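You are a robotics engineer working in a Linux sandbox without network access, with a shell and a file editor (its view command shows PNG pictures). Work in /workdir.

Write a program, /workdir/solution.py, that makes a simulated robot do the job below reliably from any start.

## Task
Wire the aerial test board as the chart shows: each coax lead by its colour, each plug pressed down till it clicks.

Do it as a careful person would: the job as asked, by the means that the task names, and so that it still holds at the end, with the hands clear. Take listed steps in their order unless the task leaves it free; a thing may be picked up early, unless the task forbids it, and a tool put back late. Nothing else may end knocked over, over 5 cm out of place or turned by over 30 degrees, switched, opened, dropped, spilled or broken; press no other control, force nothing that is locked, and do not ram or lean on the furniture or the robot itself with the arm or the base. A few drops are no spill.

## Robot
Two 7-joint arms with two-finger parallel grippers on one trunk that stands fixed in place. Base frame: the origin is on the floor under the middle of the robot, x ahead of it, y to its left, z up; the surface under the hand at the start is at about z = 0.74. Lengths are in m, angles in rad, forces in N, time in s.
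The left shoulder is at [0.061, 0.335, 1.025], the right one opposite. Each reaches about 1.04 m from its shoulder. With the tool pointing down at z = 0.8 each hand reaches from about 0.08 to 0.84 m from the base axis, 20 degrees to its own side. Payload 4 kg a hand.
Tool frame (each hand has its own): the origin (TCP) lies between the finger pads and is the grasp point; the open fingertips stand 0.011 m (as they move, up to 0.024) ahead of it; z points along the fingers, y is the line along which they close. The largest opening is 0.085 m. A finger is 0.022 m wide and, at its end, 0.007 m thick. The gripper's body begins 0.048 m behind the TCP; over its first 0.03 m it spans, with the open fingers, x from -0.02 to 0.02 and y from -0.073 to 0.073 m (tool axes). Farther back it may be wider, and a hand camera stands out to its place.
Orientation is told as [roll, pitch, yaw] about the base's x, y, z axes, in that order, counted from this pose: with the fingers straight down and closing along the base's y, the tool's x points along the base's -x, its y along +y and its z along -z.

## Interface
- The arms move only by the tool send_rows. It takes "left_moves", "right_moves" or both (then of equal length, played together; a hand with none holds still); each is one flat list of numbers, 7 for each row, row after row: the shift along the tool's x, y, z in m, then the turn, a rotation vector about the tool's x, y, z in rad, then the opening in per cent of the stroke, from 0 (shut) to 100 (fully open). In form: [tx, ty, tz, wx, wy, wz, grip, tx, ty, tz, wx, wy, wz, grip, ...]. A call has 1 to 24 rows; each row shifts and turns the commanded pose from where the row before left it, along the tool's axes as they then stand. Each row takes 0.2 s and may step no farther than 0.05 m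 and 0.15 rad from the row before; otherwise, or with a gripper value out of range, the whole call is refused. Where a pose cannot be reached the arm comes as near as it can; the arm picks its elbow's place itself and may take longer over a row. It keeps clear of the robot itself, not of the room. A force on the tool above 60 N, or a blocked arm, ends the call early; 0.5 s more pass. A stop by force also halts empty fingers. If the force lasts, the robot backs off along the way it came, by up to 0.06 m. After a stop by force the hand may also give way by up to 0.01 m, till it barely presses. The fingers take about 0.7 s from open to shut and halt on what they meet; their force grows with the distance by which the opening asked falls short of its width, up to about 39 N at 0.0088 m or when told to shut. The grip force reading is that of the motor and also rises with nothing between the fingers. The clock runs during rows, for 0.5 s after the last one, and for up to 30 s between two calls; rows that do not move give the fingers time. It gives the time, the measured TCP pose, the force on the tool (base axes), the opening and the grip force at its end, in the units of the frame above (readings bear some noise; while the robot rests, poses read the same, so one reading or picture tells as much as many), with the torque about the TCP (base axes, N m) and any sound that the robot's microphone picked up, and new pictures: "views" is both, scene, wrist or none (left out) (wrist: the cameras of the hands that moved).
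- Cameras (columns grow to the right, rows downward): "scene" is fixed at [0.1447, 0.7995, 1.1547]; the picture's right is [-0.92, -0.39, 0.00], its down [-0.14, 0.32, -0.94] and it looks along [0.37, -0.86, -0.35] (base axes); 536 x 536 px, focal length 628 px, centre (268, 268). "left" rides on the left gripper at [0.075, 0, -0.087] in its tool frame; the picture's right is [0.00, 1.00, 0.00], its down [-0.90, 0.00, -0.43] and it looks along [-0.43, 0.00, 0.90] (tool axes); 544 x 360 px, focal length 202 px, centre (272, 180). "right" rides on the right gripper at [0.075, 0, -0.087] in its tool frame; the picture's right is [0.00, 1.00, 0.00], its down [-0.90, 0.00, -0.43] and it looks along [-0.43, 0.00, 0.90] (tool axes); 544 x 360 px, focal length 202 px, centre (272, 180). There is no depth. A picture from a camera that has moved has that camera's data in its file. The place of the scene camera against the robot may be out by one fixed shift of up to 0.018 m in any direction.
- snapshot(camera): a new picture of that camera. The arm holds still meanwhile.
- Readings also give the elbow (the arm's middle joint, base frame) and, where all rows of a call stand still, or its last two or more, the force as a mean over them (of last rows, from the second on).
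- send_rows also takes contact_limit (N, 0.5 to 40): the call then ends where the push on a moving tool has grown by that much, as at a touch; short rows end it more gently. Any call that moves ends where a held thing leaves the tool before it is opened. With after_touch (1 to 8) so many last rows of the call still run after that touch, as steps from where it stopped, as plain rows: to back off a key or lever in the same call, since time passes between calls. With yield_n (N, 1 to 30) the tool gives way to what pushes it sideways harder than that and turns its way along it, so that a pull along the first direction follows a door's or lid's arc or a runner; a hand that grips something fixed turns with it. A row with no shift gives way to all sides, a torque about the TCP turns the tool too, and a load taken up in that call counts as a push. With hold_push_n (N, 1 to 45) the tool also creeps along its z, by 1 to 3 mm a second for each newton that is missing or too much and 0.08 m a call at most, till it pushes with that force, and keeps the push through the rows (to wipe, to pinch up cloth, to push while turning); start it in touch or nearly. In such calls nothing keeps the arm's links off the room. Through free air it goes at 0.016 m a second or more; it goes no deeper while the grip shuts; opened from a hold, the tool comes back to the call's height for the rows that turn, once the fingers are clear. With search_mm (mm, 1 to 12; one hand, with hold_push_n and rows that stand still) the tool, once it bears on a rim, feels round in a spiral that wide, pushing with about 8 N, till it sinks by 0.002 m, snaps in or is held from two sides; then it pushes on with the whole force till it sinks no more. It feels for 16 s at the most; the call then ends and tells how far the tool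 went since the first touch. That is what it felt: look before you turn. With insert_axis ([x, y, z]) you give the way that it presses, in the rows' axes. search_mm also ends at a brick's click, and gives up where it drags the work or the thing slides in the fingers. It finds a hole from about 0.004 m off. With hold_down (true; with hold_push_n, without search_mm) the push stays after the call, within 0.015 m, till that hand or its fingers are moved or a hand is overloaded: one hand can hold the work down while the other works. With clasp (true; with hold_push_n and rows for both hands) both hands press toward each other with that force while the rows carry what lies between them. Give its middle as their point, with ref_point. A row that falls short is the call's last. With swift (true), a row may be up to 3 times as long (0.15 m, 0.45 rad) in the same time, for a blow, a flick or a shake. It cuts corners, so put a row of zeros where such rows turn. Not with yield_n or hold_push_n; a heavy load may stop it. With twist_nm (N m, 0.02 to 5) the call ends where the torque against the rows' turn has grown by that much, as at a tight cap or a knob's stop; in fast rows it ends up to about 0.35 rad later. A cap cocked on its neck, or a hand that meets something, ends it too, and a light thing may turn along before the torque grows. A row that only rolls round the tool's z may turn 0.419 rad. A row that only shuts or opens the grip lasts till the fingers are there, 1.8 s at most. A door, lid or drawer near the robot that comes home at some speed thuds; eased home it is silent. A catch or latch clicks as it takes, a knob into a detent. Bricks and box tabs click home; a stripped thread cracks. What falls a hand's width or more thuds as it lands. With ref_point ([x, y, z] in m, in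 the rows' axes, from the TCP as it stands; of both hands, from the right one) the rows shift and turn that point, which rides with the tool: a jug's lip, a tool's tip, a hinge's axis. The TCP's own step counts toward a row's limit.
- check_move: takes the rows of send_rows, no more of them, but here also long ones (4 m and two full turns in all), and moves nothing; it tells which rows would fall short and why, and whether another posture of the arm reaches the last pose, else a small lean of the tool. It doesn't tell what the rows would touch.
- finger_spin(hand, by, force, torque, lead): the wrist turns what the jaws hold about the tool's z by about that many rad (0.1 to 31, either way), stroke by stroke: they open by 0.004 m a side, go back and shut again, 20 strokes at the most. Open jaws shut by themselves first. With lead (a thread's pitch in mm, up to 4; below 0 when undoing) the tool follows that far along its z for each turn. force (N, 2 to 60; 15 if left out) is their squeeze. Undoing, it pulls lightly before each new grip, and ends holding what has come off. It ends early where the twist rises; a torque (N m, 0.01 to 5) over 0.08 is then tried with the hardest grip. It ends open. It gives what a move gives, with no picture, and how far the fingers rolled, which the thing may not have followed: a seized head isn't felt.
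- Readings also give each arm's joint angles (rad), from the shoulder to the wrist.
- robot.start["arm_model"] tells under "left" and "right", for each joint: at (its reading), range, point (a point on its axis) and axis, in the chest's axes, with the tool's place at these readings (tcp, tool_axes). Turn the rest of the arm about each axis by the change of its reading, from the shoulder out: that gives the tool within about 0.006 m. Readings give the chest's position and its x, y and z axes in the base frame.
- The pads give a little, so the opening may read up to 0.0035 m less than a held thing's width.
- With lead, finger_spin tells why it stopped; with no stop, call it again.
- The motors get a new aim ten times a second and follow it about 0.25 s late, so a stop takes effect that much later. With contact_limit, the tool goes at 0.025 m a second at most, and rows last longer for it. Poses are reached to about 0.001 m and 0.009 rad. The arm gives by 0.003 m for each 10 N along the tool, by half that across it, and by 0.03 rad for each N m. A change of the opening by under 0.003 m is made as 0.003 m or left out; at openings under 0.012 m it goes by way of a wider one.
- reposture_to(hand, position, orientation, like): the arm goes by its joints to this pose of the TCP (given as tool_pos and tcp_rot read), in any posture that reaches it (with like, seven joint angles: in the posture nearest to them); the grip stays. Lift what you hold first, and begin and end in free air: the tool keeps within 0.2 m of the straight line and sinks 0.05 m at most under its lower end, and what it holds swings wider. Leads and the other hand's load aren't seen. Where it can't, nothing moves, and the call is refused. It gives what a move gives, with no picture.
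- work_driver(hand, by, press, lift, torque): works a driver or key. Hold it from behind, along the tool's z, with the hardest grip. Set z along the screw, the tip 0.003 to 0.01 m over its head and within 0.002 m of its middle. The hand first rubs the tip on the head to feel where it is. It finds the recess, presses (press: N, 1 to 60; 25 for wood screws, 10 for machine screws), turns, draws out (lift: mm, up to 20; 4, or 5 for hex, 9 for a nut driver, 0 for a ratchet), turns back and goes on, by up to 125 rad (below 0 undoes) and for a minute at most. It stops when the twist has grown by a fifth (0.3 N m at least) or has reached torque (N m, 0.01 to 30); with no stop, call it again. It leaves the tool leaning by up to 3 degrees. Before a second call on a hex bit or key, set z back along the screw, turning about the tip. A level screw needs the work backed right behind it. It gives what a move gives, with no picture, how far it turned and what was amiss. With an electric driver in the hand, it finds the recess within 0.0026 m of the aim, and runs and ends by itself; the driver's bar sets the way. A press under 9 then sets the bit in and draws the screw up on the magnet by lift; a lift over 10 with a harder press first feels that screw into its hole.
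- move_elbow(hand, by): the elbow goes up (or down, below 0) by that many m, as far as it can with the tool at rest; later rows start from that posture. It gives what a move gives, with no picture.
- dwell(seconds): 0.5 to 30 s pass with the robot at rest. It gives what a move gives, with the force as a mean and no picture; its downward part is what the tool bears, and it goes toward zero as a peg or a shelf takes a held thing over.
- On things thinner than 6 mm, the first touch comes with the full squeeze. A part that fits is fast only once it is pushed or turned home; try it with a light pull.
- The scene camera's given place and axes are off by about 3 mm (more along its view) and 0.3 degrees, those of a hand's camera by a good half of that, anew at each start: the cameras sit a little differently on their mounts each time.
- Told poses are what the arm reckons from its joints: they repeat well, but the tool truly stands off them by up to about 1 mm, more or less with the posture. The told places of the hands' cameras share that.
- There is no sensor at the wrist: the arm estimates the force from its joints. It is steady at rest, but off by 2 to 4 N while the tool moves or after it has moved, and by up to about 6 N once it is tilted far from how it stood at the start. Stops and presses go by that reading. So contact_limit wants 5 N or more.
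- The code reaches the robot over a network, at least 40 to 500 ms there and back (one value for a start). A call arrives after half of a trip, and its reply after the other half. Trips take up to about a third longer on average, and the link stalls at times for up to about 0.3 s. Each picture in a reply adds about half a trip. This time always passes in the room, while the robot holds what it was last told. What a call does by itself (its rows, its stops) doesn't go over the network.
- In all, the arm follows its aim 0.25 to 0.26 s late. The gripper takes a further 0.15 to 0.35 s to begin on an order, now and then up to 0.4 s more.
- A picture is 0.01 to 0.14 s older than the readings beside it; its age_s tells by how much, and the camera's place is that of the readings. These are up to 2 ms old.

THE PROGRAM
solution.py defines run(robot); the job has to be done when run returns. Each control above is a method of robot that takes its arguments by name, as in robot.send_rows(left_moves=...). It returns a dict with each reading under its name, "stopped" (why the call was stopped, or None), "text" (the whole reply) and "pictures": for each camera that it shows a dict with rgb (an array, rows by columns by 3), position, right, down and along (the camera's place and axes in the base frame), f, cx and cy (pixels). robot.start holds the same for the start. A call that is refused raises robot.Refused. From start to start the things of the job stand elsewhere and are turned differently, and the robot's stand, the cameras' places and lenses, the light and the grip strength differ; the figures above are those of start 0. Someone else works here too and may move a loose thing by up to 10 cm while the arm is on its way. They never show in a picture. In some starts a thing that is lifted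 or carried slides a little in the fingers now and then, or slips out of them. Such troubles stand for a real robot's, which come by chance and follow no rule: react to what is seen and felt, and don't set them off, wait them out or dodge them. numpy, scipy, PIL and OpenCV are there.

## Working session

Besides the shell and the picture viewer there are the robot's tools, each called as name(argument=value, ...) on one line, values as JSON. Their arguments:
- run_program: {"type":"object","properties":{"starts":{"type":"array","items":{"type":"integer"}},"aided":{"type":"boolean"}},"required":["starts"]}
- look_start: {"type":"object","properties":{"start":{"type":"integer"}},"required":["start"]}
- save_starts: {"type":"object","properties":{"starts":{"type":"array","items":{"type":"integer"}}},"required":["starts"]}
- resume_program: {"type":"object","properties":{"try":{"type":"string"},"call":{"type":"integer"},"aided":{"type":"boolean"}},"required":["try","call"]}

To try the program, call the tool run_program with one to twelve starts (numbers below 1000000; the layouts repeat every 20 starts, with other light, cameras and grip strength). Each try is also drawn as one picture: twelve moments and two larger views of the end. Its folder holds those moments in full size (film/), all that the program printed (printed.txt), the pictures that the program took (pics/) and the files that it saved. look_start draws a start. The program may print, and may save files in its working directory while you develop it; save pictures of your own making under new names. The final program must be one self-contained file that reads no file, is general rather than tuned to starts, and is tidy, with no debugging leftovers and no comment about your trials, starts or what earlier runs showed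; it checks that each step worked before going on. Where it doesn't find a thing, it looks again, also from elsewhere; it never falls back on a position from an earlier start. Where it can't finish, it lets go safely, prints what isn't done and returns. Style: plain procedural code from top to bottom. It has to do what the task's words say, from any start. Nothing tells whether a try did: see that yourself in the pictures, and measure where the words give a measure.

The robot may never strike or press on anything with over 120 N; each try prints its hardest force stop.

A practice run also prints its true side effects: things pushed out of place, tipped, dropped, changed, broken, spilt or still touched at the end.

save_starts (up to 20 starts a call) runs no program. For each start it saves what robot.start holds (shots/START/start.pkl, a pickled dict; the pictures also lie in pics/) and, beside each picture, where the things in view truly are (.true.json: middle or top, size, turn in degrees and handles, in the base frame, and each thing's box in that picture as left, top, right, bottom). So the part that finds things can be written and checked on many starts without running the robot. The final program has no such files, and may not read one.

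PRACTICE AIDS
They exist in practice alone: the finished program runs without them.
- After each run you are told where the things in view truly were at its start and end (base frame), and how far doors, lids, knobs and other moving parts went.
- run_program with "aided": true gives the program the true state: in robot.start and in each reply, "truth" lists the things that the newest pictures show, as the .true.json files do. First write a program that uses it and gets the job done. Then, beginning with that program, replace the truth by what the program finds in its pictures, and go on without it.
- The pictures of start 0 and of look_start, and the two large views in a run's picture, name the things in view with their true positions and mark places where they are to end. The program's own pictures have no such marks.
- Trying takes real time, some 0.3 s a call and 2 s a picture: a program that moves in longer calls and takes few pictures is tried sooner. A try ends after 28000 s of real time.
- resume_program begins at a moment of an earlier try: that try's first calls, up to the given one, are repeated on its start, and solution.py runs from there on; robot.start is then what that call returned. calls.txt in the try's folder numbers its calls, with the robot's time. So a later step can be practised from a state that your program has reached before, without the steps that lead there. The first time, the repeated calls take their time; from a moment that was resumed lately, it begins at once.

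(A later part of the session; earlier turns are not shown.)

```bash
cd /workdir && wc -l src/*.py && cat src/a_head.py && cat src/c_arm.py
```

```text
  165 src/a_head.py
  330 src/b_see.py
  333 src/c_arm.py
  651 src/d_job.py
 1479 total
"""Wire the aerial test board as its chart shows.

The hand cameras find the board, the chart and the plugs.  A plug that lies flat is taken
with the hand leaning over its cord, so that a quarter turn of the wrist stands it upright.
The first plug of a lead goes in while the second is laid on a free part of the table, from
where it is fetched in turn.  A plug counts as home only when its click has been heard.

Lengths are in m and angles in rad.  A pose is a pair: position, matrix of the tool's axes.
A stance is a pose without roll, as an array: x, y, z, pitch, yaw.  A posture is seven joint
angles.  A step that does not work raises RuntimeError, and the lead is then tried afresh.
"""
from itertools import product
from types import SimpleNamespace

import cv2
import numpy as np
from scipy.optimize import least_squares, linear_sum_assignment
from scipy.spatial.distance import cdist
from scipy.spatial.transform import Rotation

HANDS = ("left", "right")
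AHEAD, LEFT, UP = np.eye(3)
TABLE, CEILING = 0.74, 1.6

# The board in its own frame: u runs back from the front row of sockets, v to the left of its
# middle, and heights count from the table.
SOCKETS = {
    "amplifier IN": (0.0, 0.149, 0.044), "amplifier OUT": (0.0, 0.103, 0.044),
    "earth block IN": (0.0, 0.045, 0.036), "earth block OUT": (0.0, -0.001, 0.036),
    "splitter IN": (0.0, -0.0575, 0.040), "splitter OUT 1": (0.0, -0.1035, 0.040),
    "splitter OUT 2": (0.0, -0.1495, 0.040), "source OUT": (0.13, 0.130, 0.058),
    "meter A": (0.13, -0.0075, 0.058), "meter B": (0.13, -0.0575, 0.058),
}
BOXES = {  # u from, u to, v from, v to, height
    "plate": (-0.06, 0.19, -0.185, 0.185, 0.012), "source": (0.09, 0.17, 0.05, 0.16, 0.050),
    "meter": (0.09, 0.17, -0.159, 0.02, 0.050), "amplifier": (-0.032, 0.032, 0.082, 0.17, 0.036),
    "earth block": (-0.032, 0.032, -0.017, 0.062, 0.028), "splitter": (-0.032, 0.032, -0.17, -0.037, 0.032),
}
BOARD_PATCHES = (  # colour, u from, u to, v from, v to, height
    ("orange", 0.093, 0.167, -0.085, 0.017, 0.05), ("orange", 0.093, 0.099, -0.156, -0.09, 0.05),
    ("azure", 0.093, 0.167, 0.053, 0.157, 0.05), ("wood", 0.05, 0.075, -0.18, 0.18, 0.012),
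    ("wood", -0.057, -0.045, -0.18, 0.18, 0.012), ("plain", -0.09, -0.066, -0.18, 0.18, 0.0),
    ("plain", -0.028, 0.028, -0.165, -0.04, 0.032), ("plain", -0.028, 0.028, 0.085, 0.165, 0.036),
)
# The bench that the board is screwed to, in the board's frame.
FRONT_EDGE, BACK_WALL, RIGHT_WALL, LEFT_EDGE = -0.171, 0.5, -0.585, 0.65

# The chart: s runs up the leaning sheet and w to the left of its middle.
CHART_LEAN, CHART_LENGTH, CHART_HALF_WIDTH = np.radians(30), 0.308, 0.212
CHART_PATCHES = (  # colour, s from, s to, w from, w to
    ("orange", 0.173, 0.232, -0.169, 0.018), ("azure", 0.173, 0.232, 0.058, 0.171),
    ("plain", 0.24, 0.265, -0.2, 0.2), ("plain", 0.045, 0.062, -0.2, 0.2),
    ("plain", 0.17, 0.235, 0.025, 0.051), ("plain", 0.17, 0.235, 0.178, 0.205),
    ("plain", 0.17, 0.235, -0.205, -0.176), ("plain", 0.164, 0.166, -0.17, 0.13),
)

# A plug, measured back from its tip, as (from, to, radius): the metal pin, then the coloured parts.
PLUG_PARTS = ((0, 0.010, 0.0047), (0.010, 0.037, 0.0075), (0.037, 0.0395, 0.0058), (0.0395, 0.044, 0.0043),
              (0.044, 0.049, 0.0034), (0.049, 0.056, 0.0025))
PLUG_RADIUS, PLUG_MIDDLE, PLUG_LENGTH, PIN_LENGTH = 0.0075, 0.024, 0.048, 0.010
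SHOULDER = 0.016  # behind the plug's middle
NECK_HEIGHT, CATCH = 0.037, 0.005  # over its socket and over its seat, for a plug that stands in it unclicked
NECK_GAP = 0.007  # the opening at which the fingers bear on the shoulder and leave the cord free
SWAYS = ((-0.006, 0), (0.005, 0), (0.004, 0.002), (-0.006, 0.002), (-0.005, -0.002), (0.005, -0.002))  # ahead of the hand and to its left
GRIP_BACK, GRIP_DEPTH = 0.029, 0.0063  # the pads' lowest corner: behind the tip and under the axis
LEANS = np.radians([45, 38, 31])  # of the hand, from square to the plug toward its cord
SLIGHT_LEANS = np.radians([20, 8, -4])  # these serve only to move a plug to a better place
YAWS, BEARINGS = np.radians(np.arange(-135, 136, 15)), np.radians(np.arange(0, 360, 6))
HANG_HEIGHT, HANG_AHEAD, HANG_ASIDE = 0.30, 0.09, 0.045  # a hanging plug's tip: under and ahead of the upright hand, and toward the bend
LANDING_RADIUS, RESTING_RADII = 0.245, (0.105, 0.135, 0.17)  # from the first socket: where the second plug is set down, and where the cord draws it
HOVER = 0.08  # how far before its grip the hand takes a close look at a plug
STEEP = np.radians(55)  # a plug that dips more than this is gripped from any side
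HUES = {"red": (-15, 17), "yellow": (41, 70), "green": (95, 165), "blue": (217, 248), "purple": (258, 330)}

# What the open fingers hide in a hand's picture: the outline's left half, in pixels.
FINGER_OUTLINE = ((0, 360), (0, 325), (60, 270), (118, 255), (148, 228), (164, 202), (209, 202),
                  (208, 248), (192, 288), (205, 303), (272, 303), (272, 360))

# The hand behind its pads, as balls in the tool frame: x, y, z, radius.
HAND_BALLS = np.array([(x, side * y, z, radius) for x, y, z, radius in (
    (0, 0.026, -0.024, 0.017), (0, 0.038, -0.046, 0.02), (0, 0.05, -0.068, 0.022), (0, 0, -0.085, 0.04),
    (0, 0, -0.125, 0.04), (0.085, 0, -0.1, 0.023), (-0.04, 0.015, -0.103, 0.024), (0.063, 0.027, -0.161, 0.029),
    (0, 0, -0.18, 0.05), (0, 0, -0.24, 0.05), (0, 0, -0.31, 0.055)) for side in ((1, -1) if y else (1,))])
FINGER_CORNER, CAMERA = np.array([-0.011, 0.0, 0.0238]), np.array([0.075, 0.0, -0.087])
STROKE = 0.085
TRUNK_BALLS = np.array([(-0.03, 0, z, 0.05) for z in np.arange(0.78, 1.6, 0.08)]
                       + [(0.06, y, z, 0.055) for y in (0.33, -0.33) for z in np.arange(0.78, 1.04, 0.06)])
REST = {"left": np.array([0.28, 0.40, 1.17, 0, 0]), "right": np.array([0.28, -0.36, 1.17, 0, 0])}


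# ---------------------------------------------------------------- geometry

def unit(vector):
    return vector / np.linalg.norm(vector, axis=-1, keepdims=True)


def heading(angle):
    return np.array([np.cos(angle), np.sin(angle), 0.0])


def bearing(vector):
    return np.arctan2(vector[1], vector[0])


def wrap(angle):
    return (angle + np.pi) % (2 * np.pi) - np.pi


def turned(axis, angle):
    """Rotation matrices about a unit axis, for one angle or an array of them."""
    return Rotation.from_rotvec(np.multiply.outer(angle, axis)).as_matrix()


def turn_between(axes, other):
    """The rotation vector, in the first set of axes, that leads to the second."""
    return Rotation.from_matrix(axes.T @ other).as_rotvec()


def tool_axes(roll, pitch, yaw):
    return Rotation.from_euler("xyz", [roll, pitch, yaw]).as_matrix() @ np.diag([-1.0, 1.0, -1.0])


def tool_angles(axes):
    return Rotation.from_matrix(axes @ np.diag([-1.0, 1.0, -1.0])).as_euler("xyz")


def to_base(stand, points):
    """Points of a thing that stands on the table at (x, y, yaw), in the base frame."""
    return np.asarray(points) @ turned(UP, stand[2]).T + [stand[0], stand[1], TABLE]


def from_base(stand, points):
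    return (np.asarray(points) - [stand[0], stand[1], TABLE]) @ turned(UP, stand[2])


def on_sheet(s, w):
    """A point of the chart's sheet in the chart's frame."""
    return np.stack([s * np.sin(CHART_LEAN), w, s * np.cos(CHART_LEAN)], -1)


def socket_top(job, name):
    return to_base(job.board, SOCKETS[name])


def seated_middle(job, name):
    return socket_top(job, name) + (PLUG_MIDDLE - PIN_LENGTH) * UP


def pose_of(stance):
    return stance[:3], tool_axes(0, *stance[3:])


def shifted(stance, shift):
    return stance + np.r_[shift, 0, 0]


def route(corners, step=0.03):
    """Stances at even steps along the straight ways from corner to corner."""
    stances = [corners[0]]
    for start, end in zip(corners, corners[1:]):
        length = max(np.linalg.norm(end[:3] - start[:3]), 0.2 * np.linalg.norm(end[3:] - start[3:]))
        stances += list(np.linspace(start, end, 2 + int(length / step))[1:])
    return np.array(stances)


# ---------------------------------------------------------------- the arms and the room around them

def arm_model(start, hand):
    """An arm as three links that stand in line when all its joints read zero."""
    model = start["arm_model"][hand]
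    points = np.vstack([model["point"], model["tcp"]]) + start["chest position"]
    axes = unit(np.vstack([model["axis"], model["tool_axes"]]))
    for joint in reversed(range(7)):
        undo = turned(axes[joint], -model["at"][joint])
        points[joint + 1:] = points[joint] + (points[joint + 1:] - points[joint]) @ undo.T
        axes[joint + 1:] = axes[joint + 1:] @ undo.T
    upper, fore, last = np.diff(points[1::2, 2])
    return SimpleNamespace(shoulder=np.r_[points[0, :2], points[1, 2]], upper=upper, fore=fore, last=last,
                           signs=np.rint(axes[:7, 1] + axes[:7, 2]), limits=np.array(model["range"]),
                           tool=Rotation.from_matrix(axes[7:].T).as_matrix())


def arm_places(arm, postures):
    """Elbows, wrists, tool positions and tool axes for an array of postures."""
    angles = postures * arm.signs
    upper = Rotation.from_euler("ZYZ", angles[:, :3]).as_matrix()
    fore = upper @ turned(LEFT, angles[:, 3])
    axes = fore @ Rotation.from_euler("ZYZ", angles[:, 4:]).as_matrix() @ arm.tool
    elbows = arm.shoulder + arm.upper * upper[..., 2]
    wrists = elbows + arm.fore * fore[..., 2]
    return elbows, wrists, wrists + arm.last * axes[..., 2], axes


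def ball_joint_angles(turns):
    """Both sets of angles about z, y and z that make up each of the rotation matrices."""
    angles = np.stack([np.arctan2(turns[:, 1, 2], turns[:, 0, 2]), np.arccos(np.clip(turns[:, 2, 2], -1, 1)),
                       np.arctan2(turns[:, 2, 1], -turns[:, 2, 0])], 1)
    return angles, angles * [1, -1, 1] + [np.pi, 0, np.pi]


def arm_postures(arm, pose):
    """Postures that give a pose, whatever the joint limits, with the elbow at steps round its circle."""
    span = pose[0] - arm.last * pose[1][:, 2] - arm.shoulder
    cos = (span @ span - arm.upper ** 2 - arm.fore ** 2) / (2 * arm.upper * arm.fore)
    bend = np.arccos(np.clip(cos, -1, 1))
    lead = np.arctan2(arm.fore * np.sin(bend), arm.upper + arm.fore * np.cos(bend))
    along = unit(span)
    outward = turned(along, np.linspace(-1.9, 1.9, 39)) @ unit(UP - along * along[2])
    x, z = np.sin(lead) * along - np.cos(lead) * outward, np.cos(lead) * along + np.sin(lead) * outward
    upper = np.stack([x, np.cross(z, x), z], -1)
    wrist = (upper @ turned(LEFT, bend)).transpose(0, 2, 1) @ pose[1] @ arm.tool.T
    return wrap(arm.signs * np.vstack([np.c_[first, np.full(len(first), bend), last]
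                                       for first in ball_joint_angles(upper) for last in ball_joint_angles(wrist)]))


def finger_balls(gap):
    """The pads at an opening, as balls in the tool frame."""
    return np.array([(end * x, side * (gap / 2 + radius), z, radius) for end in (1, -1) for side in (1, -1)
                     for x, z, radius in ((0.0075, 0.0203, 0.0035), (0.006, 0.011, 0.005), (0.004, -0.002, 0.0075))])


def carried(balls, positions, axes):
    """Balls of the tool frame in the base frame, for one pose or an array of them."""
    centres = positions[..., None, :] + balls[:, :3] @ np.swapaxes(axes, -1, -2)
    return np.concatenate([centres, np.broadcast_to(balls[:, 3:], centres[..., :1].shape)], -1)


def link_balls(arm, postures):
    elbows, wrists = arm_places(arm, postures)[:2]
    centres = np.concatenate([np.linspace(elbows, arm.shoulder, 5, axis=1)[:, :2], np.linspace(elbows, wrists, 5, axis=1)[:, 1:4]], 1)
    return np.concatenate([centres, np.full(centres[..., :1].shape, 0.06)], -1)


def arm_balls(arm, postures):
    """The whole arm with its open hand, for an array of postures."""
    hand = np.vstack([HAND_BALLS, finger_balls(STROKE), [(0, side * 0.055, -0.03, 0.02) for side in (1, -1)]])
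    return np.concatenate([link_balls(arm, postures), carried(hand, *arm_places(arm, postures)[2:])], 1)


def ball_gaps(balls, others):
    """For each ball, the distance to the nearest of the others."""
    gaps = (cdist(balls[..., :3].reshape(-1, 3), others[:, :3]) - others[:, 3]).min(1, initial=1.0)
    return gaps.reshape(balls.shape[:-1]) - balls[..., 3]


def clearance(job, hand, balls):
    """For each set of balls, the least distance from anything solid; the other arm is at its rest."""
    u, v, z = np.moveaxis(from_base(job.board, balls[..., :3]), -1, 0)
    gaps = [z, BACK_WALL - u, v - RIGHT_WALL, np.maximum(LEFT_EDGE - v, z - 0.3)]
    for u0, u1, v0, v1, top in BOXES.values():
        gaps.append(np.sqrt((u - u.clip(u0, u1)) ** 2 + (v - v.clip(v0, v1)) ** 2 + (z - top).clip(0) ** 2))
    x, y, _ = np.moveaxis(from_base(job.chart, balls[..., :3]), -1, 0)
    gaps.append(np.max([z * np.sin(CHART_LEAN) - x * np.cos(CHART_LEAN), np.abs(y) - CHART_HALF_WIDTH,
                        z - CHART_LENGTH * np.cos(CHART_LEAN)], 0))
    standing = [(*(socket_top(job, name) + height * UP), PLUG_RADIUS) for name in job.seated for height in (0.006, 0.02, 0.034)]
    others = np.vstack([TRUNK_BALLS, job.idle["left" if hand == "right" else "right"]] + standing)
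    return np.minimum(np.min(gaps, 0) - balls[..., 3], ball_gaps(balls, others)).min(-1)


def arch(first, last, height, spread):
    """Balls along the arch that a cord stands in between two points, wider where its place is less sure."""
    angle = np.linspace(0, np.pi, 15)[:, None]
    return np.c_[first + (last - first) * (1 - np.cos(angle)) / 2 + height * np.sin(angle) * UP, 0.003 + spread * np.sin(angle)]


def wired_ends(job):
    """For each lead with both plugs in, the two points at which the cord leaves them."""
    return [[socket_top(job, name) + 0.04 * UP for name in ends] for ends in job.wiring.values() if job.seated.issuperset(ends)]


def cord_clearance(job, balls, loose=False):
    """For each set of balls, the least distance from the cords of wired leads and, if asked, of half-wired ones."""
    arches = [np.zeros((0, 4))] + [arch(*ends, 0.105, 0.017) for ends in wired_ends(job)]
    for colour, ends in job.wiring.items():
        if loose and len(job.seated.intersection(ends)) == 1 and job.hints[colour]:
            anchor = socket_top(job, *job.seated.intersection(ends))
            arches.append(arch(anchor + 0.04 * UP, job.hints[colour][0] + 0.03 * UP, 0.11, 0.03))
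    return ball_gaps(balls, np.vstack(arches)).min(-1)


def crossing_cost(job, track):
    """What it costs to take a plug along a track that passes through the arch of a wired lead."""
    chords = np.vstack([np.linspace(*ends, 15)[:, :2] for ends in wired_ends(job)] + [(9, 9)])
    return 6 * ramp(cdist(track[:, :2], chords).min(), 0.035, 0.01)


def free_postures(job, hand, stance):
    """The postures for a stance that keep off the joint limits and the room, and what each costs."""
    arm = job.arms[hand]
    postures = arm_postures(arm, pose_of(stance))
    slack = np.minimum(postures - arm.limits[:, 0], arm.limits[:, 1] - postures).min(1)
    postures, slack = postures[slack > 0.1], slack[slack > 0.1]
    if len(postures) == 0:
        return postures, slack
    gaps = clearance(job, hand, link_balls(arm, postures))
    costs = ramp(slack, 0.45, 0.1) ** 2 + ramp(gaps, 0.12, 0.03) ** 2 + ramp(np.abs(postures[:, [1, 5]]), 0.35, 0).sum(1) ** 2
    return postures[gaps > 0.03], costs[gaps > 0.03]


def route_postures(job, hand, stances, unbroken):
    """The cheapest run of postures through the stances, with no leap in it; or None.

    If unbroken, the arm is at the first stance already; else it has yet to travel there."""
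    layers, parents = [joints(job, hand)[None]], []
    totals = np.zeros(1)
    for stance in stances:
        postures, costs = free_postures(job, hand, stance)
        if len(postures) == 0:
            return None
        leaps = cdist(postures, layers[-1], "chebyshev")
        if parents or unbroken:
            sums = totals + cdist(postures, layers[-1], "sqeuclidean") * 4 + np.where(leaps > 0.6, np.inf, 0)
        else:
            sums = totals + 2 * leaps ** 2
        totals = sums.min(1) + 0.3 * costs
        if np.isinf(totals.min()):
            return None
        layers.append(postures)
        parents.append(sums.argmin(1))
    index, run = totals.argmin(), []
    for postures, parent in zip(layers[::-1], parents[::-1]):
        run.append(postures[index])
        index = parent[index]
    return np.array(run[::-1])


# ---------------------------------------------------------------- moving

def joints(job, hand):
    return np.array(job.reply[hand + "_joint angles"])


def measured_pose(job, hand):
    return np.array(job.reply[hand + "_tool_pos"]), tool_axes(*job.reply[hand + "_tcp_rot"])


def listen(job, reply):
    """Count the clicks of plugs that go home and the pops of plugs that come out."""
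    sounds = " ".join(line for line in reply["text"].splitlines() if line.startswith("heard"))
    job.clicks += sounds.count("snap")
    job.pops += sounds.count("pop")


def take_note(job, hand, reply, aim):
    """Keep a call's reply and the pose that the hand is now commanded to."""
    job.reply = reply
    job.aims[hand] = measured_pose(job, hand) if reply["stopped"] else aim
    listen(job, reply)


def move(job, hand, stance, gap, still=0, step=0.025, **options):
    """Go a short, straight way with the fingers asked to this gap, then stand for some rows."""
    (position, axes), aim = job.aims[hand], pose_of(stance)
    shift, spin = aim[0] - position, turn_between(axes, aim[1])
    count = 1 + int(max(np.linalg.norm(shift) / step, np.linalg.norm(spin) / 0.12))
    rows = []
    for _ in range(count):
        rows.append([*(axes.T @ shift / count), *(spin / count), 100 * gap / STROKE])
        axes = axes @ Rotation.from_rotvec(spin / count).as_matrix()
    rows += [[0] * 6 + [100 * gap / STROKE]] * still
    for first in range(0, len(rows), 24):
        moves = {hand + "_moves": np.ravel(rows[first:first + 24]).tolist()}
        take_note(job, hand, job.robot.send_rows(**moves, **options), aim)
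        if job.reply["stopped"]:
            return False
    return True


def set_fingers(job, hand, gap, rows=3):
    moves = {hand + "_moves": [0, 0, 0, 0, 0, 0, 100 * gap / STROKE] * rows}
    take_note(job, hand, job.robot.send_rows(**moves), job.aims[hand])
    return job.reply[hand + "_finger_gap"]


def swing(job, hand, pose, posture):
    """Go to a pose by the joints.  Returns whether the robot found a way there."""
    try:
        reply = job.robot.reposture_to(hand=hand, position=pose[0].tolist(), orientation=tool_angles(pose[1]).tolist(),
                                       like=posture.tolist())
    except job.robot.Refused:
        return False
    take_note(job, hand, reply, pose)
    if reply["stopped"]:
        raise RuntimeError(f"the {hand} arm was stopped: {reply['stopped']}")
    return True


def joint_line(start, end, step):
    return np.linspace(start, end, 2 + int(np.abs(end - start).max() / step))


def way_flaws(job, hand, way):
    """How much nearer than it should an empty hand comes to solid things, and to cords, on a way by the joints."""
    arm = job.arms[hand]
    line = np.vstack([joint_line(first, last, 0.05) for first, last in zip(way, way[1:])])
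    balls, (elbows, _, positions, _) = arm_balls(arm, line), arm_places(arm, line)
    own = np.linalg.norm(np.linspace(arm.shoulder, elbows, 5) - positions, axis=2).min(0) - 0.15
    own = np.minimum(own, CEILING - positions[:, 2])
    from_ends = cdist(positions, positions[[0, -1]])
    return [max(0, (np.minimum(0.035, (gaps[[0, -1]] - 0.005 + 0.1 * from_ends).min(1)) - gaps).max())
            for gaps in (np.minimum(clearance(job, hand, balls), own), cord_clearance(job, balls, True))]


def free_way(job, hand, posture, attempt):
    """Postures that lead an empty hand to the given one, round whatever is in the way.  Later attempts take other ways."""
    arm, start, dice = job.arms[hand], joints(job, hand), np.random.default_rng(attempt)
    ways = [np.array([start, posture])] * (attempt < 2)
    for spread in np.linspace(0.1 + 0.1 * attempt, 0.9, 500):
        way = np.linspace(start, posture, dice.integers(3, 5))
        way[1:-1] += dice.normal(0, spread, 7) + dice.normal(0, spread / 2, way[1:-1].shape)
        way[1:-1] = way[1:-1].clip(arm.limits[:, 0] + 0.15, arm.limits[:, 1] - 0.15)
        ways.append(way)
    best, least = None, np.inf
    for way in sorted(ways, key=lambda way: np.abs(np.diff(way, axis=0)).max(1).sum() + 0.3 * len(way)):
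        solid, cords = way_flaws(job, hand, way)
        if solid < 0.01 and 3 * solid + cords < least:
            best, least = way, 3 * solid + cords
        if least == 0:
            break
    return best


def travel(job, hand, stance, posture):
    """Take an empty hand to a stance.  If the robot refuses a swing, try shorter ones and other ways."""
    for attempt in range(5):
        way = free_way(job, hand, posture, attempt)
        if way is not None:
            stops = np.vstack([joint_line(first, last, 0.5 if attempt else 1.1)[1:] for first, last in zip(way, way[1:])])
            poses = list(zip(*arm_places(job.arms[hand], stops)[2:]))[:-1] + [pose_of(stance)]
            if all(swing(job, hand, pose, stop) for pose, stop in zip(poses, stops)):
                return
    raise RuntimeError(f"the {hand} arm has no free way")


def go_to(job, hand, stance):
    postures, costs = free_postures(job, hand, stance)
    if len(postures) == 0:
        raise RuntimeError(f"the {hand} arm does not reach")
    leaps = np.abs(postures - joints(job, hand))
    travel(job, hand, stance, postures[(leaps.max(1) + 0.2 * leaps.sum(1) + 1.5 * costs).argmin()])


def follow(job, hand, corners):
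    """Carry the hand from the first corner, where it is, along the others, in as few swings as keep near them.

    Where there is no swing, the hand goes on in rows."""
    arm, stances = job.arms[hand], route(corners)
    postures = route_postures(job, hand, stances, True)
    marks = np.array([(0, 0, 0.02, 0), (0.08, 0, -0.1, 0), (0, 0.07, -0.07, 0)])
    track = np.array([carried(marks, *pose_of(stance)).ravel() for stance in route(corners, 0.006)])

    def keeps_near(posture):
        places = arm_places(arm, joint_line(joints(job, hand), posture, 0.05))[2:]
        strays = cdist(carried(marks, *places).reshape(len(places[0]), -1), track).min(1)
        return strays.max() < 0.035 and np.abs(posture - joints(job, hand)).max() < 1.2

    index = 0
    while index < len(stances) - 1:
        index += 1
        while index < len(stances) - 1 and postures is not None and keeps_near(postures[index + 1]):
            index += 1
        if postures is None or not swing(job, hand, pose_of(stances[index]), postures[index]):
            if not move(job, hand, stances[index], 0):
                raise RuntimeError(f"the {hand} arm cannot follow the way")


def rest(job, hand):
    """Bring a hand up to its own side, out of the other's way."""
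    if np.linalg.norm(measured_pose(job, hand)[0] - REST[hand][:3]) > 0.01:
        go_to(job, hand, REST[hand])
    job.idle[hand] = arm_balls(job.arms[hand], joints(job, hand)[None])[0]


def take_turn(job, hand):
    rest(job, "left" if hand == "right" else "right")


def snapshot(job, hand):
    reply = job.robot.snapshot(camera=hand)
    listen(job, reply)
    return remounted(develop(reply["pictures"][hand]), job.mounts[hand])


def look(job, hand, eye, pitch=0.0, yaw=0.0):
    """A view from this place of the camera, or from above it where the hand has no room there."""
    take_turn(job, hand)
    for rise in (0, 0.03, 0.06, 0.1, 0.15):
        axes = tool_axes(0, pitch, yaw)
        stance = np.r_[eye + rise * UP - axes @ CAMERA, pitch, yaw]
        balls = carried(np.vstack([HAND_BALLS, finger_balls(STROKE)]), stance[:3], axes)
        if clearance(job, hand, balls) > 0.03 and cord_clearance(job, balls, True) > 0.01:
            break
    else:
        raise RuntimeError(f"the {hand} hand has no room to look")
    go_to(job, hand, stance)
    return snapshot(job, hand)
```

```bash
cd /workdir && sed -n 1,330p src/d_job.py
```

```text
# ---------------------------------------------------------------- finding the board, the chart and the plugs

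def side_of(point):
    return "left" if point[1] > 0 else "right"


def find_board(job):
    """Find the board, then measure it and the cameras' mounts on its sockets.  Returns the views taken."""
    views = [(hand, develop(job.robot.start["pictures"][hand])) for hand in HANDS]
    board, score = match_board([view for _, view in views])
    for eye in ((0.4, 0.05, 1.15), (0.4, -0.15, 1.15), (0.4, 0.25, 1.15)):
        if score < 0.55:
            hand = side_of(eye)
            views.append((hand, look(job, hand, np.array(eye))))
            board, score = match_board([views[-1][1]])
    if score < 0.55:
        raise RuntimeError("the board was not found")
    job.board, job.chart = board, np.r_[to_base(board, (0.2, 0, 0))[:2], board[2]]
    for hand in HANDS:
        for turn in (0, 1, -1, 0.5, -0.5):
            yaw = board[2] + 0.85 * turn
            views.append((hand, look(job, hand, to_base(board, (0.05, 0, 0.26)) - 0.03 * heading(yaw), 0, yaw)))
            if turn not in (0, 1):
                job.board, mounts, counts = fit_board(board, views)
                if counts[hand] >= 18:
                    break
        if counts[hand] < 8:
            raise RuntimeError("the sockets were not found")
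    job.mounts = mounts
    return [remounted(view, mounts[hand]) for hand, view in views]


def read_chart(job):
    """Find where the chart stands and which sockets each lead joins."""
    middle = to_base(job.board, (0.25, 0, 0))
    for u, v, height in ((0.02, 0, 0.29), (0, -0.08, 0.33), (0, 0.08, 0.33), (0.05, 0, 0.26), (-0.06, 0, 0.3)):
        view = look(job, "right", to_base(job.board, (u, v, height)), -0.88, job.board[2])
        chart, score = match_chart([view], (*middle[:2], job.board[2]), (0.12, 0.25, 0.4))
        wiring = read_wiring(view, chart) if score > 0.5 else None
        if wiring:
            job.chart = chart
            job.wiring = wiring
            return
    raise RuntimeError("the chart could not be read")


def plug_spots(job, views, colour):
    """Places on the table where the views show something as thick as a plug in this colour, the plainest first."""
    points = np.vstack([table_clutter(job, view, colour)[::3] for view in views])
    points, spots = points[(points[:, 2] > 0.011) & (points[:, 2] < 0.022), :2], []
    while len(points) > 4 and len(spots) < 2:
        near = cdist(points[::1 + len(points) // 200], points) < 0.06
        near = near[near.sum(1).argmax()]
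        spots.append(np.r_[points[near].mean(0), TABLE])
        points = points[~near]
    return spots


def survey(job, colour, tries):
    """Look for a lead's loose plugs, first where they are thought to be.  Returns them and what lies on the table there."""
    bench = [to_base(job.board, (u, v, 0)) for u, v in ((0, 0.35), (0, -0.33), (-0.08, 0), (0.1, 0), (0.15, 0.4), (0.15, -0.35),
                                                       (-0.15, 0.3), (-0.15, -0.3))]
    spots, visited = job.hints[colour] + bench, []
    while spots and len(visited) < tries:
        spot = spots.pop(0)
        if any(np.linalg.norm(spot - other) < 0.04 for other in visited):
            continue
        visited.append(spot)
        u, v, _ = from_base(job.board, spot)
        middle = to_base(job.board, (max(u - 0.035, -0.13), np.clip(v, RIGHT_WALL + 0.19, LEFT_EDGE - 0.1), 0.26))
        try:
            views = [look(job, side_of(middle), middle + aside * LEFT) for aside in (0.07, -0.07)]
        except RuntimeError:
            continue
        plugs = find_plugs(job, views, colour)
        near = [plug for plug in plugs if np.linalg.norm((plug.middle - spot)[:2]) < 0.1]
        if near:
            return near, {other: table_clutter(job, views[1], other) for other in HUES}
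        spots = [np.r_[plug.middle[:2], TABLE] for plug in plugs] + plug_spots(job, views, colour)[:1] + spots
    return [], {}


# ---------------------------------------------------------------- planning

def holding(lean, tip, dip, yaw):
    """The stance that puts a held plug's tip at a point, dipped by an angle and pointing against the yaw."""
    axis = plug_axis(yaw + np.pi, dip)
    corner = tip - GRIP_BACK * axis + GRIP_DEPTH * plug_axis(yaw + np.pi, dip + np.pi / 2)
    return np.r_[corner - tool_axes(0, lean - dip, yaw) @ FINGER_CORNER, lean - dip, yaw]


def grasp_yaws(plug):
    """The yaws at which the fingers can close on a plug."""
    yaws = [bearing(-plug.axis)]
    if -plug.axis[2] > np.sin(STEEP):
        yaws += [yaw for yaw in YAWS if abs(plug.axis @ heading(yaw + np.pi / 2)) < 0.3]
    return yaws


def grasp_stance(plug, lean, yaw, away=0.0):
    """The stance that grips a plug, or the one so far back on the way to it."""
    dip = np.arctan2(-plug.axis[2], -plug.axis @ heading(yaw))
    tip = plug.middle + PLUG_MIDDLE * plug_axis(yaw + np.pi, dip) + away * plug_axis(yaw + np.pi, (dip - np.pi) / 2)
    return holding(lean, tip, dip, yaw)


def over_socket(job, name, lean, yaw, height):
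    return holding(lean, socket_top(job, name) + height * UP, np.pi / 2, yaw)


def stance_cost(job, hand, stance, gap):
    """How tight a stance is for the hand and the arm; infinite where it cannot be taken."""
    body, fingers = carried(HAND_BALLS, *pose_of(stance)), carried(finger_balls(gap), *pose_of(stance))
    room = clearance(job, hand, body)
    if room < 0.003 or clearance(job, hand, fingers) < 0.0003:
        return np.inf
    costs = free_postures(job, hand, stance)[1]
    pressed = max(0, -cord_clearance(job, np.vstack([body, fingers])))
    return 2 * ramp(room, 0.025, 0.003) + 80 * pressed + costs.min(initial=np.inf) + ramp(len(costs), 16, 0)


def finger_room(plug, yaw, colour, clutter):
    """How far the table is free of leads beside the place where a plug is gripped."""
    room, grip = 1.0, plug.middle - (GRIP_BACK - PLUG_MIDDLE) * plug.axis
    for other, points in clutter.items():
        along, beside = np.abs((points - grip) @ heading(yaw)), np.abs((points - grip) @ heading(yaw + np.pi / 2))
        room = beside[(along < 0.011) & (beside > (0.013 if other == colour else 0.008))].min(initial=room)
    return room if grip[2] < TABLE + 0.03 else 1.0


def seat_costs(job, hand, lean, name):
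    """What it costs to come to a socket with each of the yaws."""
    seats = [over_socket(job, name, lean, yaw, -PIN_LENGTH - 0.002) for yaw in YAWS]
    return np.array([stance_cost(job, hand, seat, 0.03) + stance_cost(job, hand, drawn_back(seat, 0.06), 0.03) / 2 for seat in seats])


def drawn_back(stance, distance):
    return shifted(stance, -distance * pose_of(stance)[1][:, 2])


def cord_costs(bearings):
    """What it costs, by yaw and bearing, that the cord has to leave the socket past the hand."""
    return 3 * ramp(-np.cos(np.subtract.outer(YAWS, bearings)), 0, 1)


def round_anchor(anchor, start, end, sense, radius):
    """A way from one point to another round a socket, within a radius of it, and the angle that it sweeps."""
    sweep = sense * ((sense * (bearing(end - anchor) - bearing(start - anchor))) % (2 * np.pi))
    shares = np.linspace(0, 1, 3 + int(abs(sweep) / 0.8))[:-1]
    radii = np.interp(shares, (0, 1), [np.linalg.norm((point - anchor)[:2]) for point in (start, end)]).clip(0, radius)
    return np.array([anchor + reach * heading(bearing(start - anchor) + share * sweep) for share, reach in zip(shares, radii)]), sweep


def resting_plug(foot, way, side, radius, twist):
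    """How a second plug comes to rest when set down this way from a socket, with the cord bent to a side of the hand."""
    return SimpleNamespace(middle=np.r_[(foot + radius * heading(way - 0.15 * side))[:2], resting_height(0.35)],
                           axis=plug_axis(way + twist * side, 0.35))


def landing_costs(job, colour, first, second, clutter):
    """What it costs to set the second plug down and to fetch it, by the side of the cord's bend and the bearing from the first socket."""
    foot, target = np.r_[socket_top(job, first)[:2], TABLE], socket_top(job, second)
    others = np.vstack([points for other, points in clutter.items() if other != colour] + [(9, 9, 0)])
    thick = np.vstack([others[others[:, 2] > 0.01], (9, 9, 0)])
    later = SimpleNamespace(**{**vars(job), "seated": job.seated | {first}})
    seats = {(hand, lean): seat_costs(later, hand, lean, second) + cord_costs(bearing(foot - target)) for hand in HANDS for lean in LEANS}
    costs = np.full((2, len(BEARINGS)), np.inf)
    for index, way in enumerate(BEARINGS):
        place = foot + np.outer(np.linspace(RESTING_RADII[1], LANDING_RADIUS, 12), heading(way))
        u, v, _ = from_base(job.board, place).T
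        edge = min((u - FRONT_EDGE).min(), (LEFT_EDGE - v).min())
        plate = np.maximum(BOXES["plate"][0] - u, np.abs(v) - BOXES["plate"][3]).min()
        if edge < 0.025 or plate < -0.01 or clearance(job, "left", np.c_[place + 0.05 * UP, np.zeros(len(place))][3:]) < 0.049:
            continue
        tracks = [np.linspace(foot, place[0], 12)[3:]] + [round_anchor(foot, place[0], target, sense, 1)[0] for sense in (1, -1)]
        crossings = [crossing_cost(job, np.linspace(track[:-1], track[1:], 8).reshape(-1, 3)) for track in tracks]
        cost = (2 * ramp(edge, 0.08, 0.025) + 4 * ramp(plate, 0.05, -0.01) + ramp(cdist(place[:, :2], others[:, :2]).min(), 0.04, 0)
                + crossings[0] / 3 + min(crossings[1:]) + sum(3 * ramp(np.linalg.norm(place[-1] - tried), 0.15, 0.03) for tried in job.landed[colour]))
        for row, side in zip(costs, (-1, 1)):
            fetches = []
            for radius, twist in zip(RESTING_RADII, (0.75, 0.95, 0.5)):
                plug = resting_plug(foot, way, side, radius, twist)
                yaw = grasp_yaws(plug)[0]
                fetches.append(4 * ramp(cdist([plug.middle[:2]], thick[:, :2]).min(), 0.045, 0.015) + min(
                    stance_cost(later, hand, grasp_stance(plug, lean, yaw), 0.03) + (seat + 0.5 * np.abs(wrap(YAWS - yaw))).min()
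                    + 5 * (hand != side_of(plug.middle)) + 2 * ramp(abs(yaw), 1.7, 2.6) for (hand, lean), seat in seats.items()))
            row[index] = cost + np.clip(fetches, 0, 20).mean()
    return costs


def carry_corners(job, plan):
    """The way of a held plug from just over where it lay to just over its goal."""
    grasp, goal = grasp_stance(plan.plug, plan.lean, plan.side), plan.goal
    lifted, arrived = shifted(grasp, 0.04 * UP), shifted(goal, 0.05 * UP)
    if plan.landing is not None:
        raised = np.r_[plan.plug.middle[:2], TABLE + HANG_HEIGHT + 0.07, plan.tilt, plan.side]
        hanging = plan.landing - HANG_AHEAD * heading(goal[4]) - HANG_ASIDE * heading(goal[4] + plan.bend) + HANG_HEIGHT * UP
        hanging = np.r_[hanging, plan.tilt, goal[4]]
        low = np.r_[plan.landing + 0.11 * heading(bearing(goal[:3] - plan.landing)) + 0.15 * UP, goal[3] / 2, goal[4]]
        return [lifted, raised, shifted(hanging, 0.07 * UP), shifted(hanging, -0.03 * UP), low, arrived]
    before = shifted(drawn_back(goal, 0.05), 0.025 * UP)
    points = round_anchor(socket_top(job, plan.anchor), plan.start, before[:3], plan.sense, 0.12 if plan.tilt else 0.09)[0]
    yaws = np.linspace(plan.side, goal[4], len(points) + 1)
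    return [lifted, *(np.r_[point[:2], TABLE + 0.16, plan.tilt, yaw] for point, yaw in zip(points, yaws)), before, shifted(goal, 0.03 * UP)]


def socket_goals(job, colour, clutter, chance):
    """The ways to end a carry on a socket's rim: each a hand, its lean and its stance, with a cost.

    For a first plug there is also a cost for each of the bearings at which the second may be set down."""
    goals = []
    for socket, other in (job.wiring[colour], job.wiring[colour][::-1]):
        if socket in job.seated:
            continue
        if other in job.seated:
            cords, landings = cord_costs(bearing(socket_top(job, other) - socket_top(job, socket))), [None] * len(YAWS)
        else:
            cords, landings = 0, cord_costs(BEARINGS)[:, None] + landing_costs(job, colour, socket, other, clutter) + [chance() for _ in BEARINGS]
        goals += [dict(cost=cost, hand=hand, lean=lean, goal=over_socket(job, socket, lean, yaw, 0), socket=socket, anchor=other,
                       landing=None, landings=row)
                  for hand in HANDS for lean in LEANS
                  for yaw, cost, row in zip(YAWS, seat_costs(job, hand, lean, socket) + cords, landings) if np.isfinite(cost)]
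    return goals


def table_goals(job, colour, clutter):
    """The ways to end a carry on the table, at places where a plug is easy to take."""
    others = np.vstack([points[:, :2] for other, points in clutter.items() if other != colour] + [(9, 9)])
    side = np.sign(sum(SOCKETS[name][1] for name in job.wiring[colour]) + 0.1)
    goals = []
    for u in (-0.09, -0.04, 0.01):
        for v in (0.29, 0.37, 0.45, -0.29, -0.37, -0.45):
            tip = to_base(job.board, (u, v, PLUG_RADIUS))
            cost = (stance_cost(job, side_of(tip), holding(LEANS[0], tip, 0, 0), 0.03) + (v * side < 0)
                    + 2 * ramp(cdist([tip[:2] + (0.03, 0)], others).min(), 0.07, 0.02))
            goals += [dict(cost=cost + abs(lean - SLIGHT_LEANS[1]), hand=hand, lean=lean, goal=holding(lean, tip, 0, 0), socket=None, anchor=None,
                           landing=np.r_[(tip + 0.17 * AHEAD)[:2], TABLE], landings=None)
                      for hand in HANDS for lean in np.r_[LEANS, SLIGHT_LEANS] if np.isfinite(cost)]
    return goals


def cord_bend(job, colour, plug, plugs, yaw, clutter):
    """The way, counted from the hand's yaw, in which the hairpin bend of the cord will lead from the upright plug."""
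    if plug.socket:
        return job.bends[plug.socket] - yaw
    points = np.array([other.middle for other in plugs]) if len(plugs) > 1 else clutter[colour]
    along, beside = (points - plug.middle) @ heading(yaw), (points - plug.middle) @ heading(yaw + np.pi / 2)
    return np.copysign(np.pi / 2, np.sign(beside[(np.abs(beside) > 0.012) & (np.hypot(along - 0.04, beside) < 0.14)]).sum())


def grasp_options(job, colour, plugs, clutter, hand, lean):
    """The ways for a hand to take one of the plugs: each a plug, the hand's yaw and its opening, with a cost."""
    options = []
    for plug in plugs:
        for yaw in grasp_yaws(plug):
            room = finger_room(plug, yaw, colour, clutter)
            gap = np.clip(2 * (room - 0.009), 0.023, 0.032)
            cost = (stance_cost(job, hand, grasp_stance(plug, lean, yaw), gap)
                    + stance_cost(job, hand, grasp_stance(plug, lean, yaw, HOVER), gap) / 2 + 4 * ramp(room, 0.024, 0.014) + 4 * ramp(room, 0.014, 0.01) + 5 * (1 - plug.score)
                    + 2 * abs(plug.axis[2]) + 5 * abs(plug.axis @ heading(yaw + np.pi / 2)))
            if np.isfinite(cost):
                options.append(dict(cost=cost, plug=plug, side=yaw, gap=gap, bend=cord_bend(job, colour, plug, plugs, yaw, clutter)))
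    return options


def first_plan(job, plan):
    """Finish the plan for a first plug.  The second only stays where it is set down if the cord bends that way."""
    plan.goal = np.r_[plan.goal[:4], plan.side + wrap(plan.goal[4] - plan.side)]
    if plan.landings is not None:
        side = np.copysign(1, np.sin(plan.bend))
        costs = plan.landings[int(side > 0)] + 10 * ramp(np.abs(wrap(BEARINGS - plan.goal[4] - plan.bend + 0.45 * side)), 0.15, 1.6)
        plan.landing = np.r_[socket_top(job, plan.socket)[:2], TABLE] + LANDING_RADIUS * heading(BEARINGS[costs.argmin()])
        plan.cost += costs.min()


def second_plan(job, plan):
    """Finish the plan for a second plug.  The hand turns so that the cord never has to pass behind it."""
    anchor, target = socket_top(job, plan.anchor), socket_top(job, plan.socket)
    before = drawn_back(plan.goal, 0.05)[:3]
    sweep = round_anchor(anchor, plan.start, before, plan.sense, 1)[1] + wrap(bearing(target - anchor) - bearing(before - anchor))
    swivel = wrap(bearing(anchor - target) - plan.goal[4]) - wrap(bearing(anchor - plan.start) - plan.side)
    plan.goal = np.r_[plan.goal[:4], plan.side + sweep - swivel]
    stances = route(carry_corners(job, plan)[:-1])
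    pressed = -cord_clearance(job, np.array([carried(HAND_BALLS, *pose_of(stance)) for stance in stances[::2]]))
    plan.cost += 0.15 * abs(sweep + swivel) + crossing_cost(job, stances) + 60 * pressed.clip(0).mean()


def all_plans(job, colour, plugs, goals, clutter, chance):
    """Every pair of a grasp and a goal, the cheapest first."""
    grasps = {key: grasp_options(job, colour, plugs, clutter, *key) for key in {(goal["hand"], goal["lean"]) for goal in goals}}
    plans = []
    for goal in goals:
        anchored = goal["anchor"] in job.seated
        for grasp, sense in product(grasps[goal["hand"], goal["lean"]], (1, -1) if anchored else (0,)):
            plan = SimpleNamespace(**{**grasp, **goal, "cost": grasp["cost"] + goal["cost"]}, start=grasp["plug"].middle, sense=sense, tilt=0)
            (second_plan if anchored else first_plan)(job, plan)
            plan.cost += 0.5 * abs(plan.goal[4] - plan.side) + chance()
            plans.append(plan)
    return sorted((plan for plan in plans if np.isfinite(plan.cost)), key=lambda plan: plan.cost)


def high_over(plan):
    """The stance from which the hand comes down on its plug, clear of the cords."""
    return shifted(grasp_stance(plan.plug, plan.lean, plan.side, HOVER), 0.08 * UP)


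def plan_postures(job, plan):
    """The postures in which the arm carries a plan through in one sweep, or None."""
    corners = carry_corners(job, plan)
    if clearance(job, plan.hand, np.array([carried(HAND_BALLS, *pose_of(stance)) for stance in route(corners)])).min() < 0.015:
        return None
    approach = [high_over(plan)] + [grasp_stance(plan.plug, plan.lean, plan.side, away) for away in (HOVER, 0)]
    return route_postures(job, plan.hand, route(approach + corners + [shifted(plan.goal, -0.01 * UP)], 0.04), False)


def choose_plan(job, colour, plugs, goals, clutter, chance):
    """The cheapest plan that an arm can carry through, with the hand upright on the way or else tilted; or None."""
    for plan, tilt in product(all_plans(job, colour, plugs, goals, clutter, chance)[:100], (0, -0.4)):
        plan.tilt = tilt
        postures = plan_postures(job, plan)
        if postures is not None:
            plan.posture = postures[0]
            return plan
    return None


# ---------------------------------------------------------------- handling

def holds_plug(job, hand):
    return abs(job.reply[hand + "_finger_gap"] - 2 * PLUG_RADIUS) < 0.0015
```

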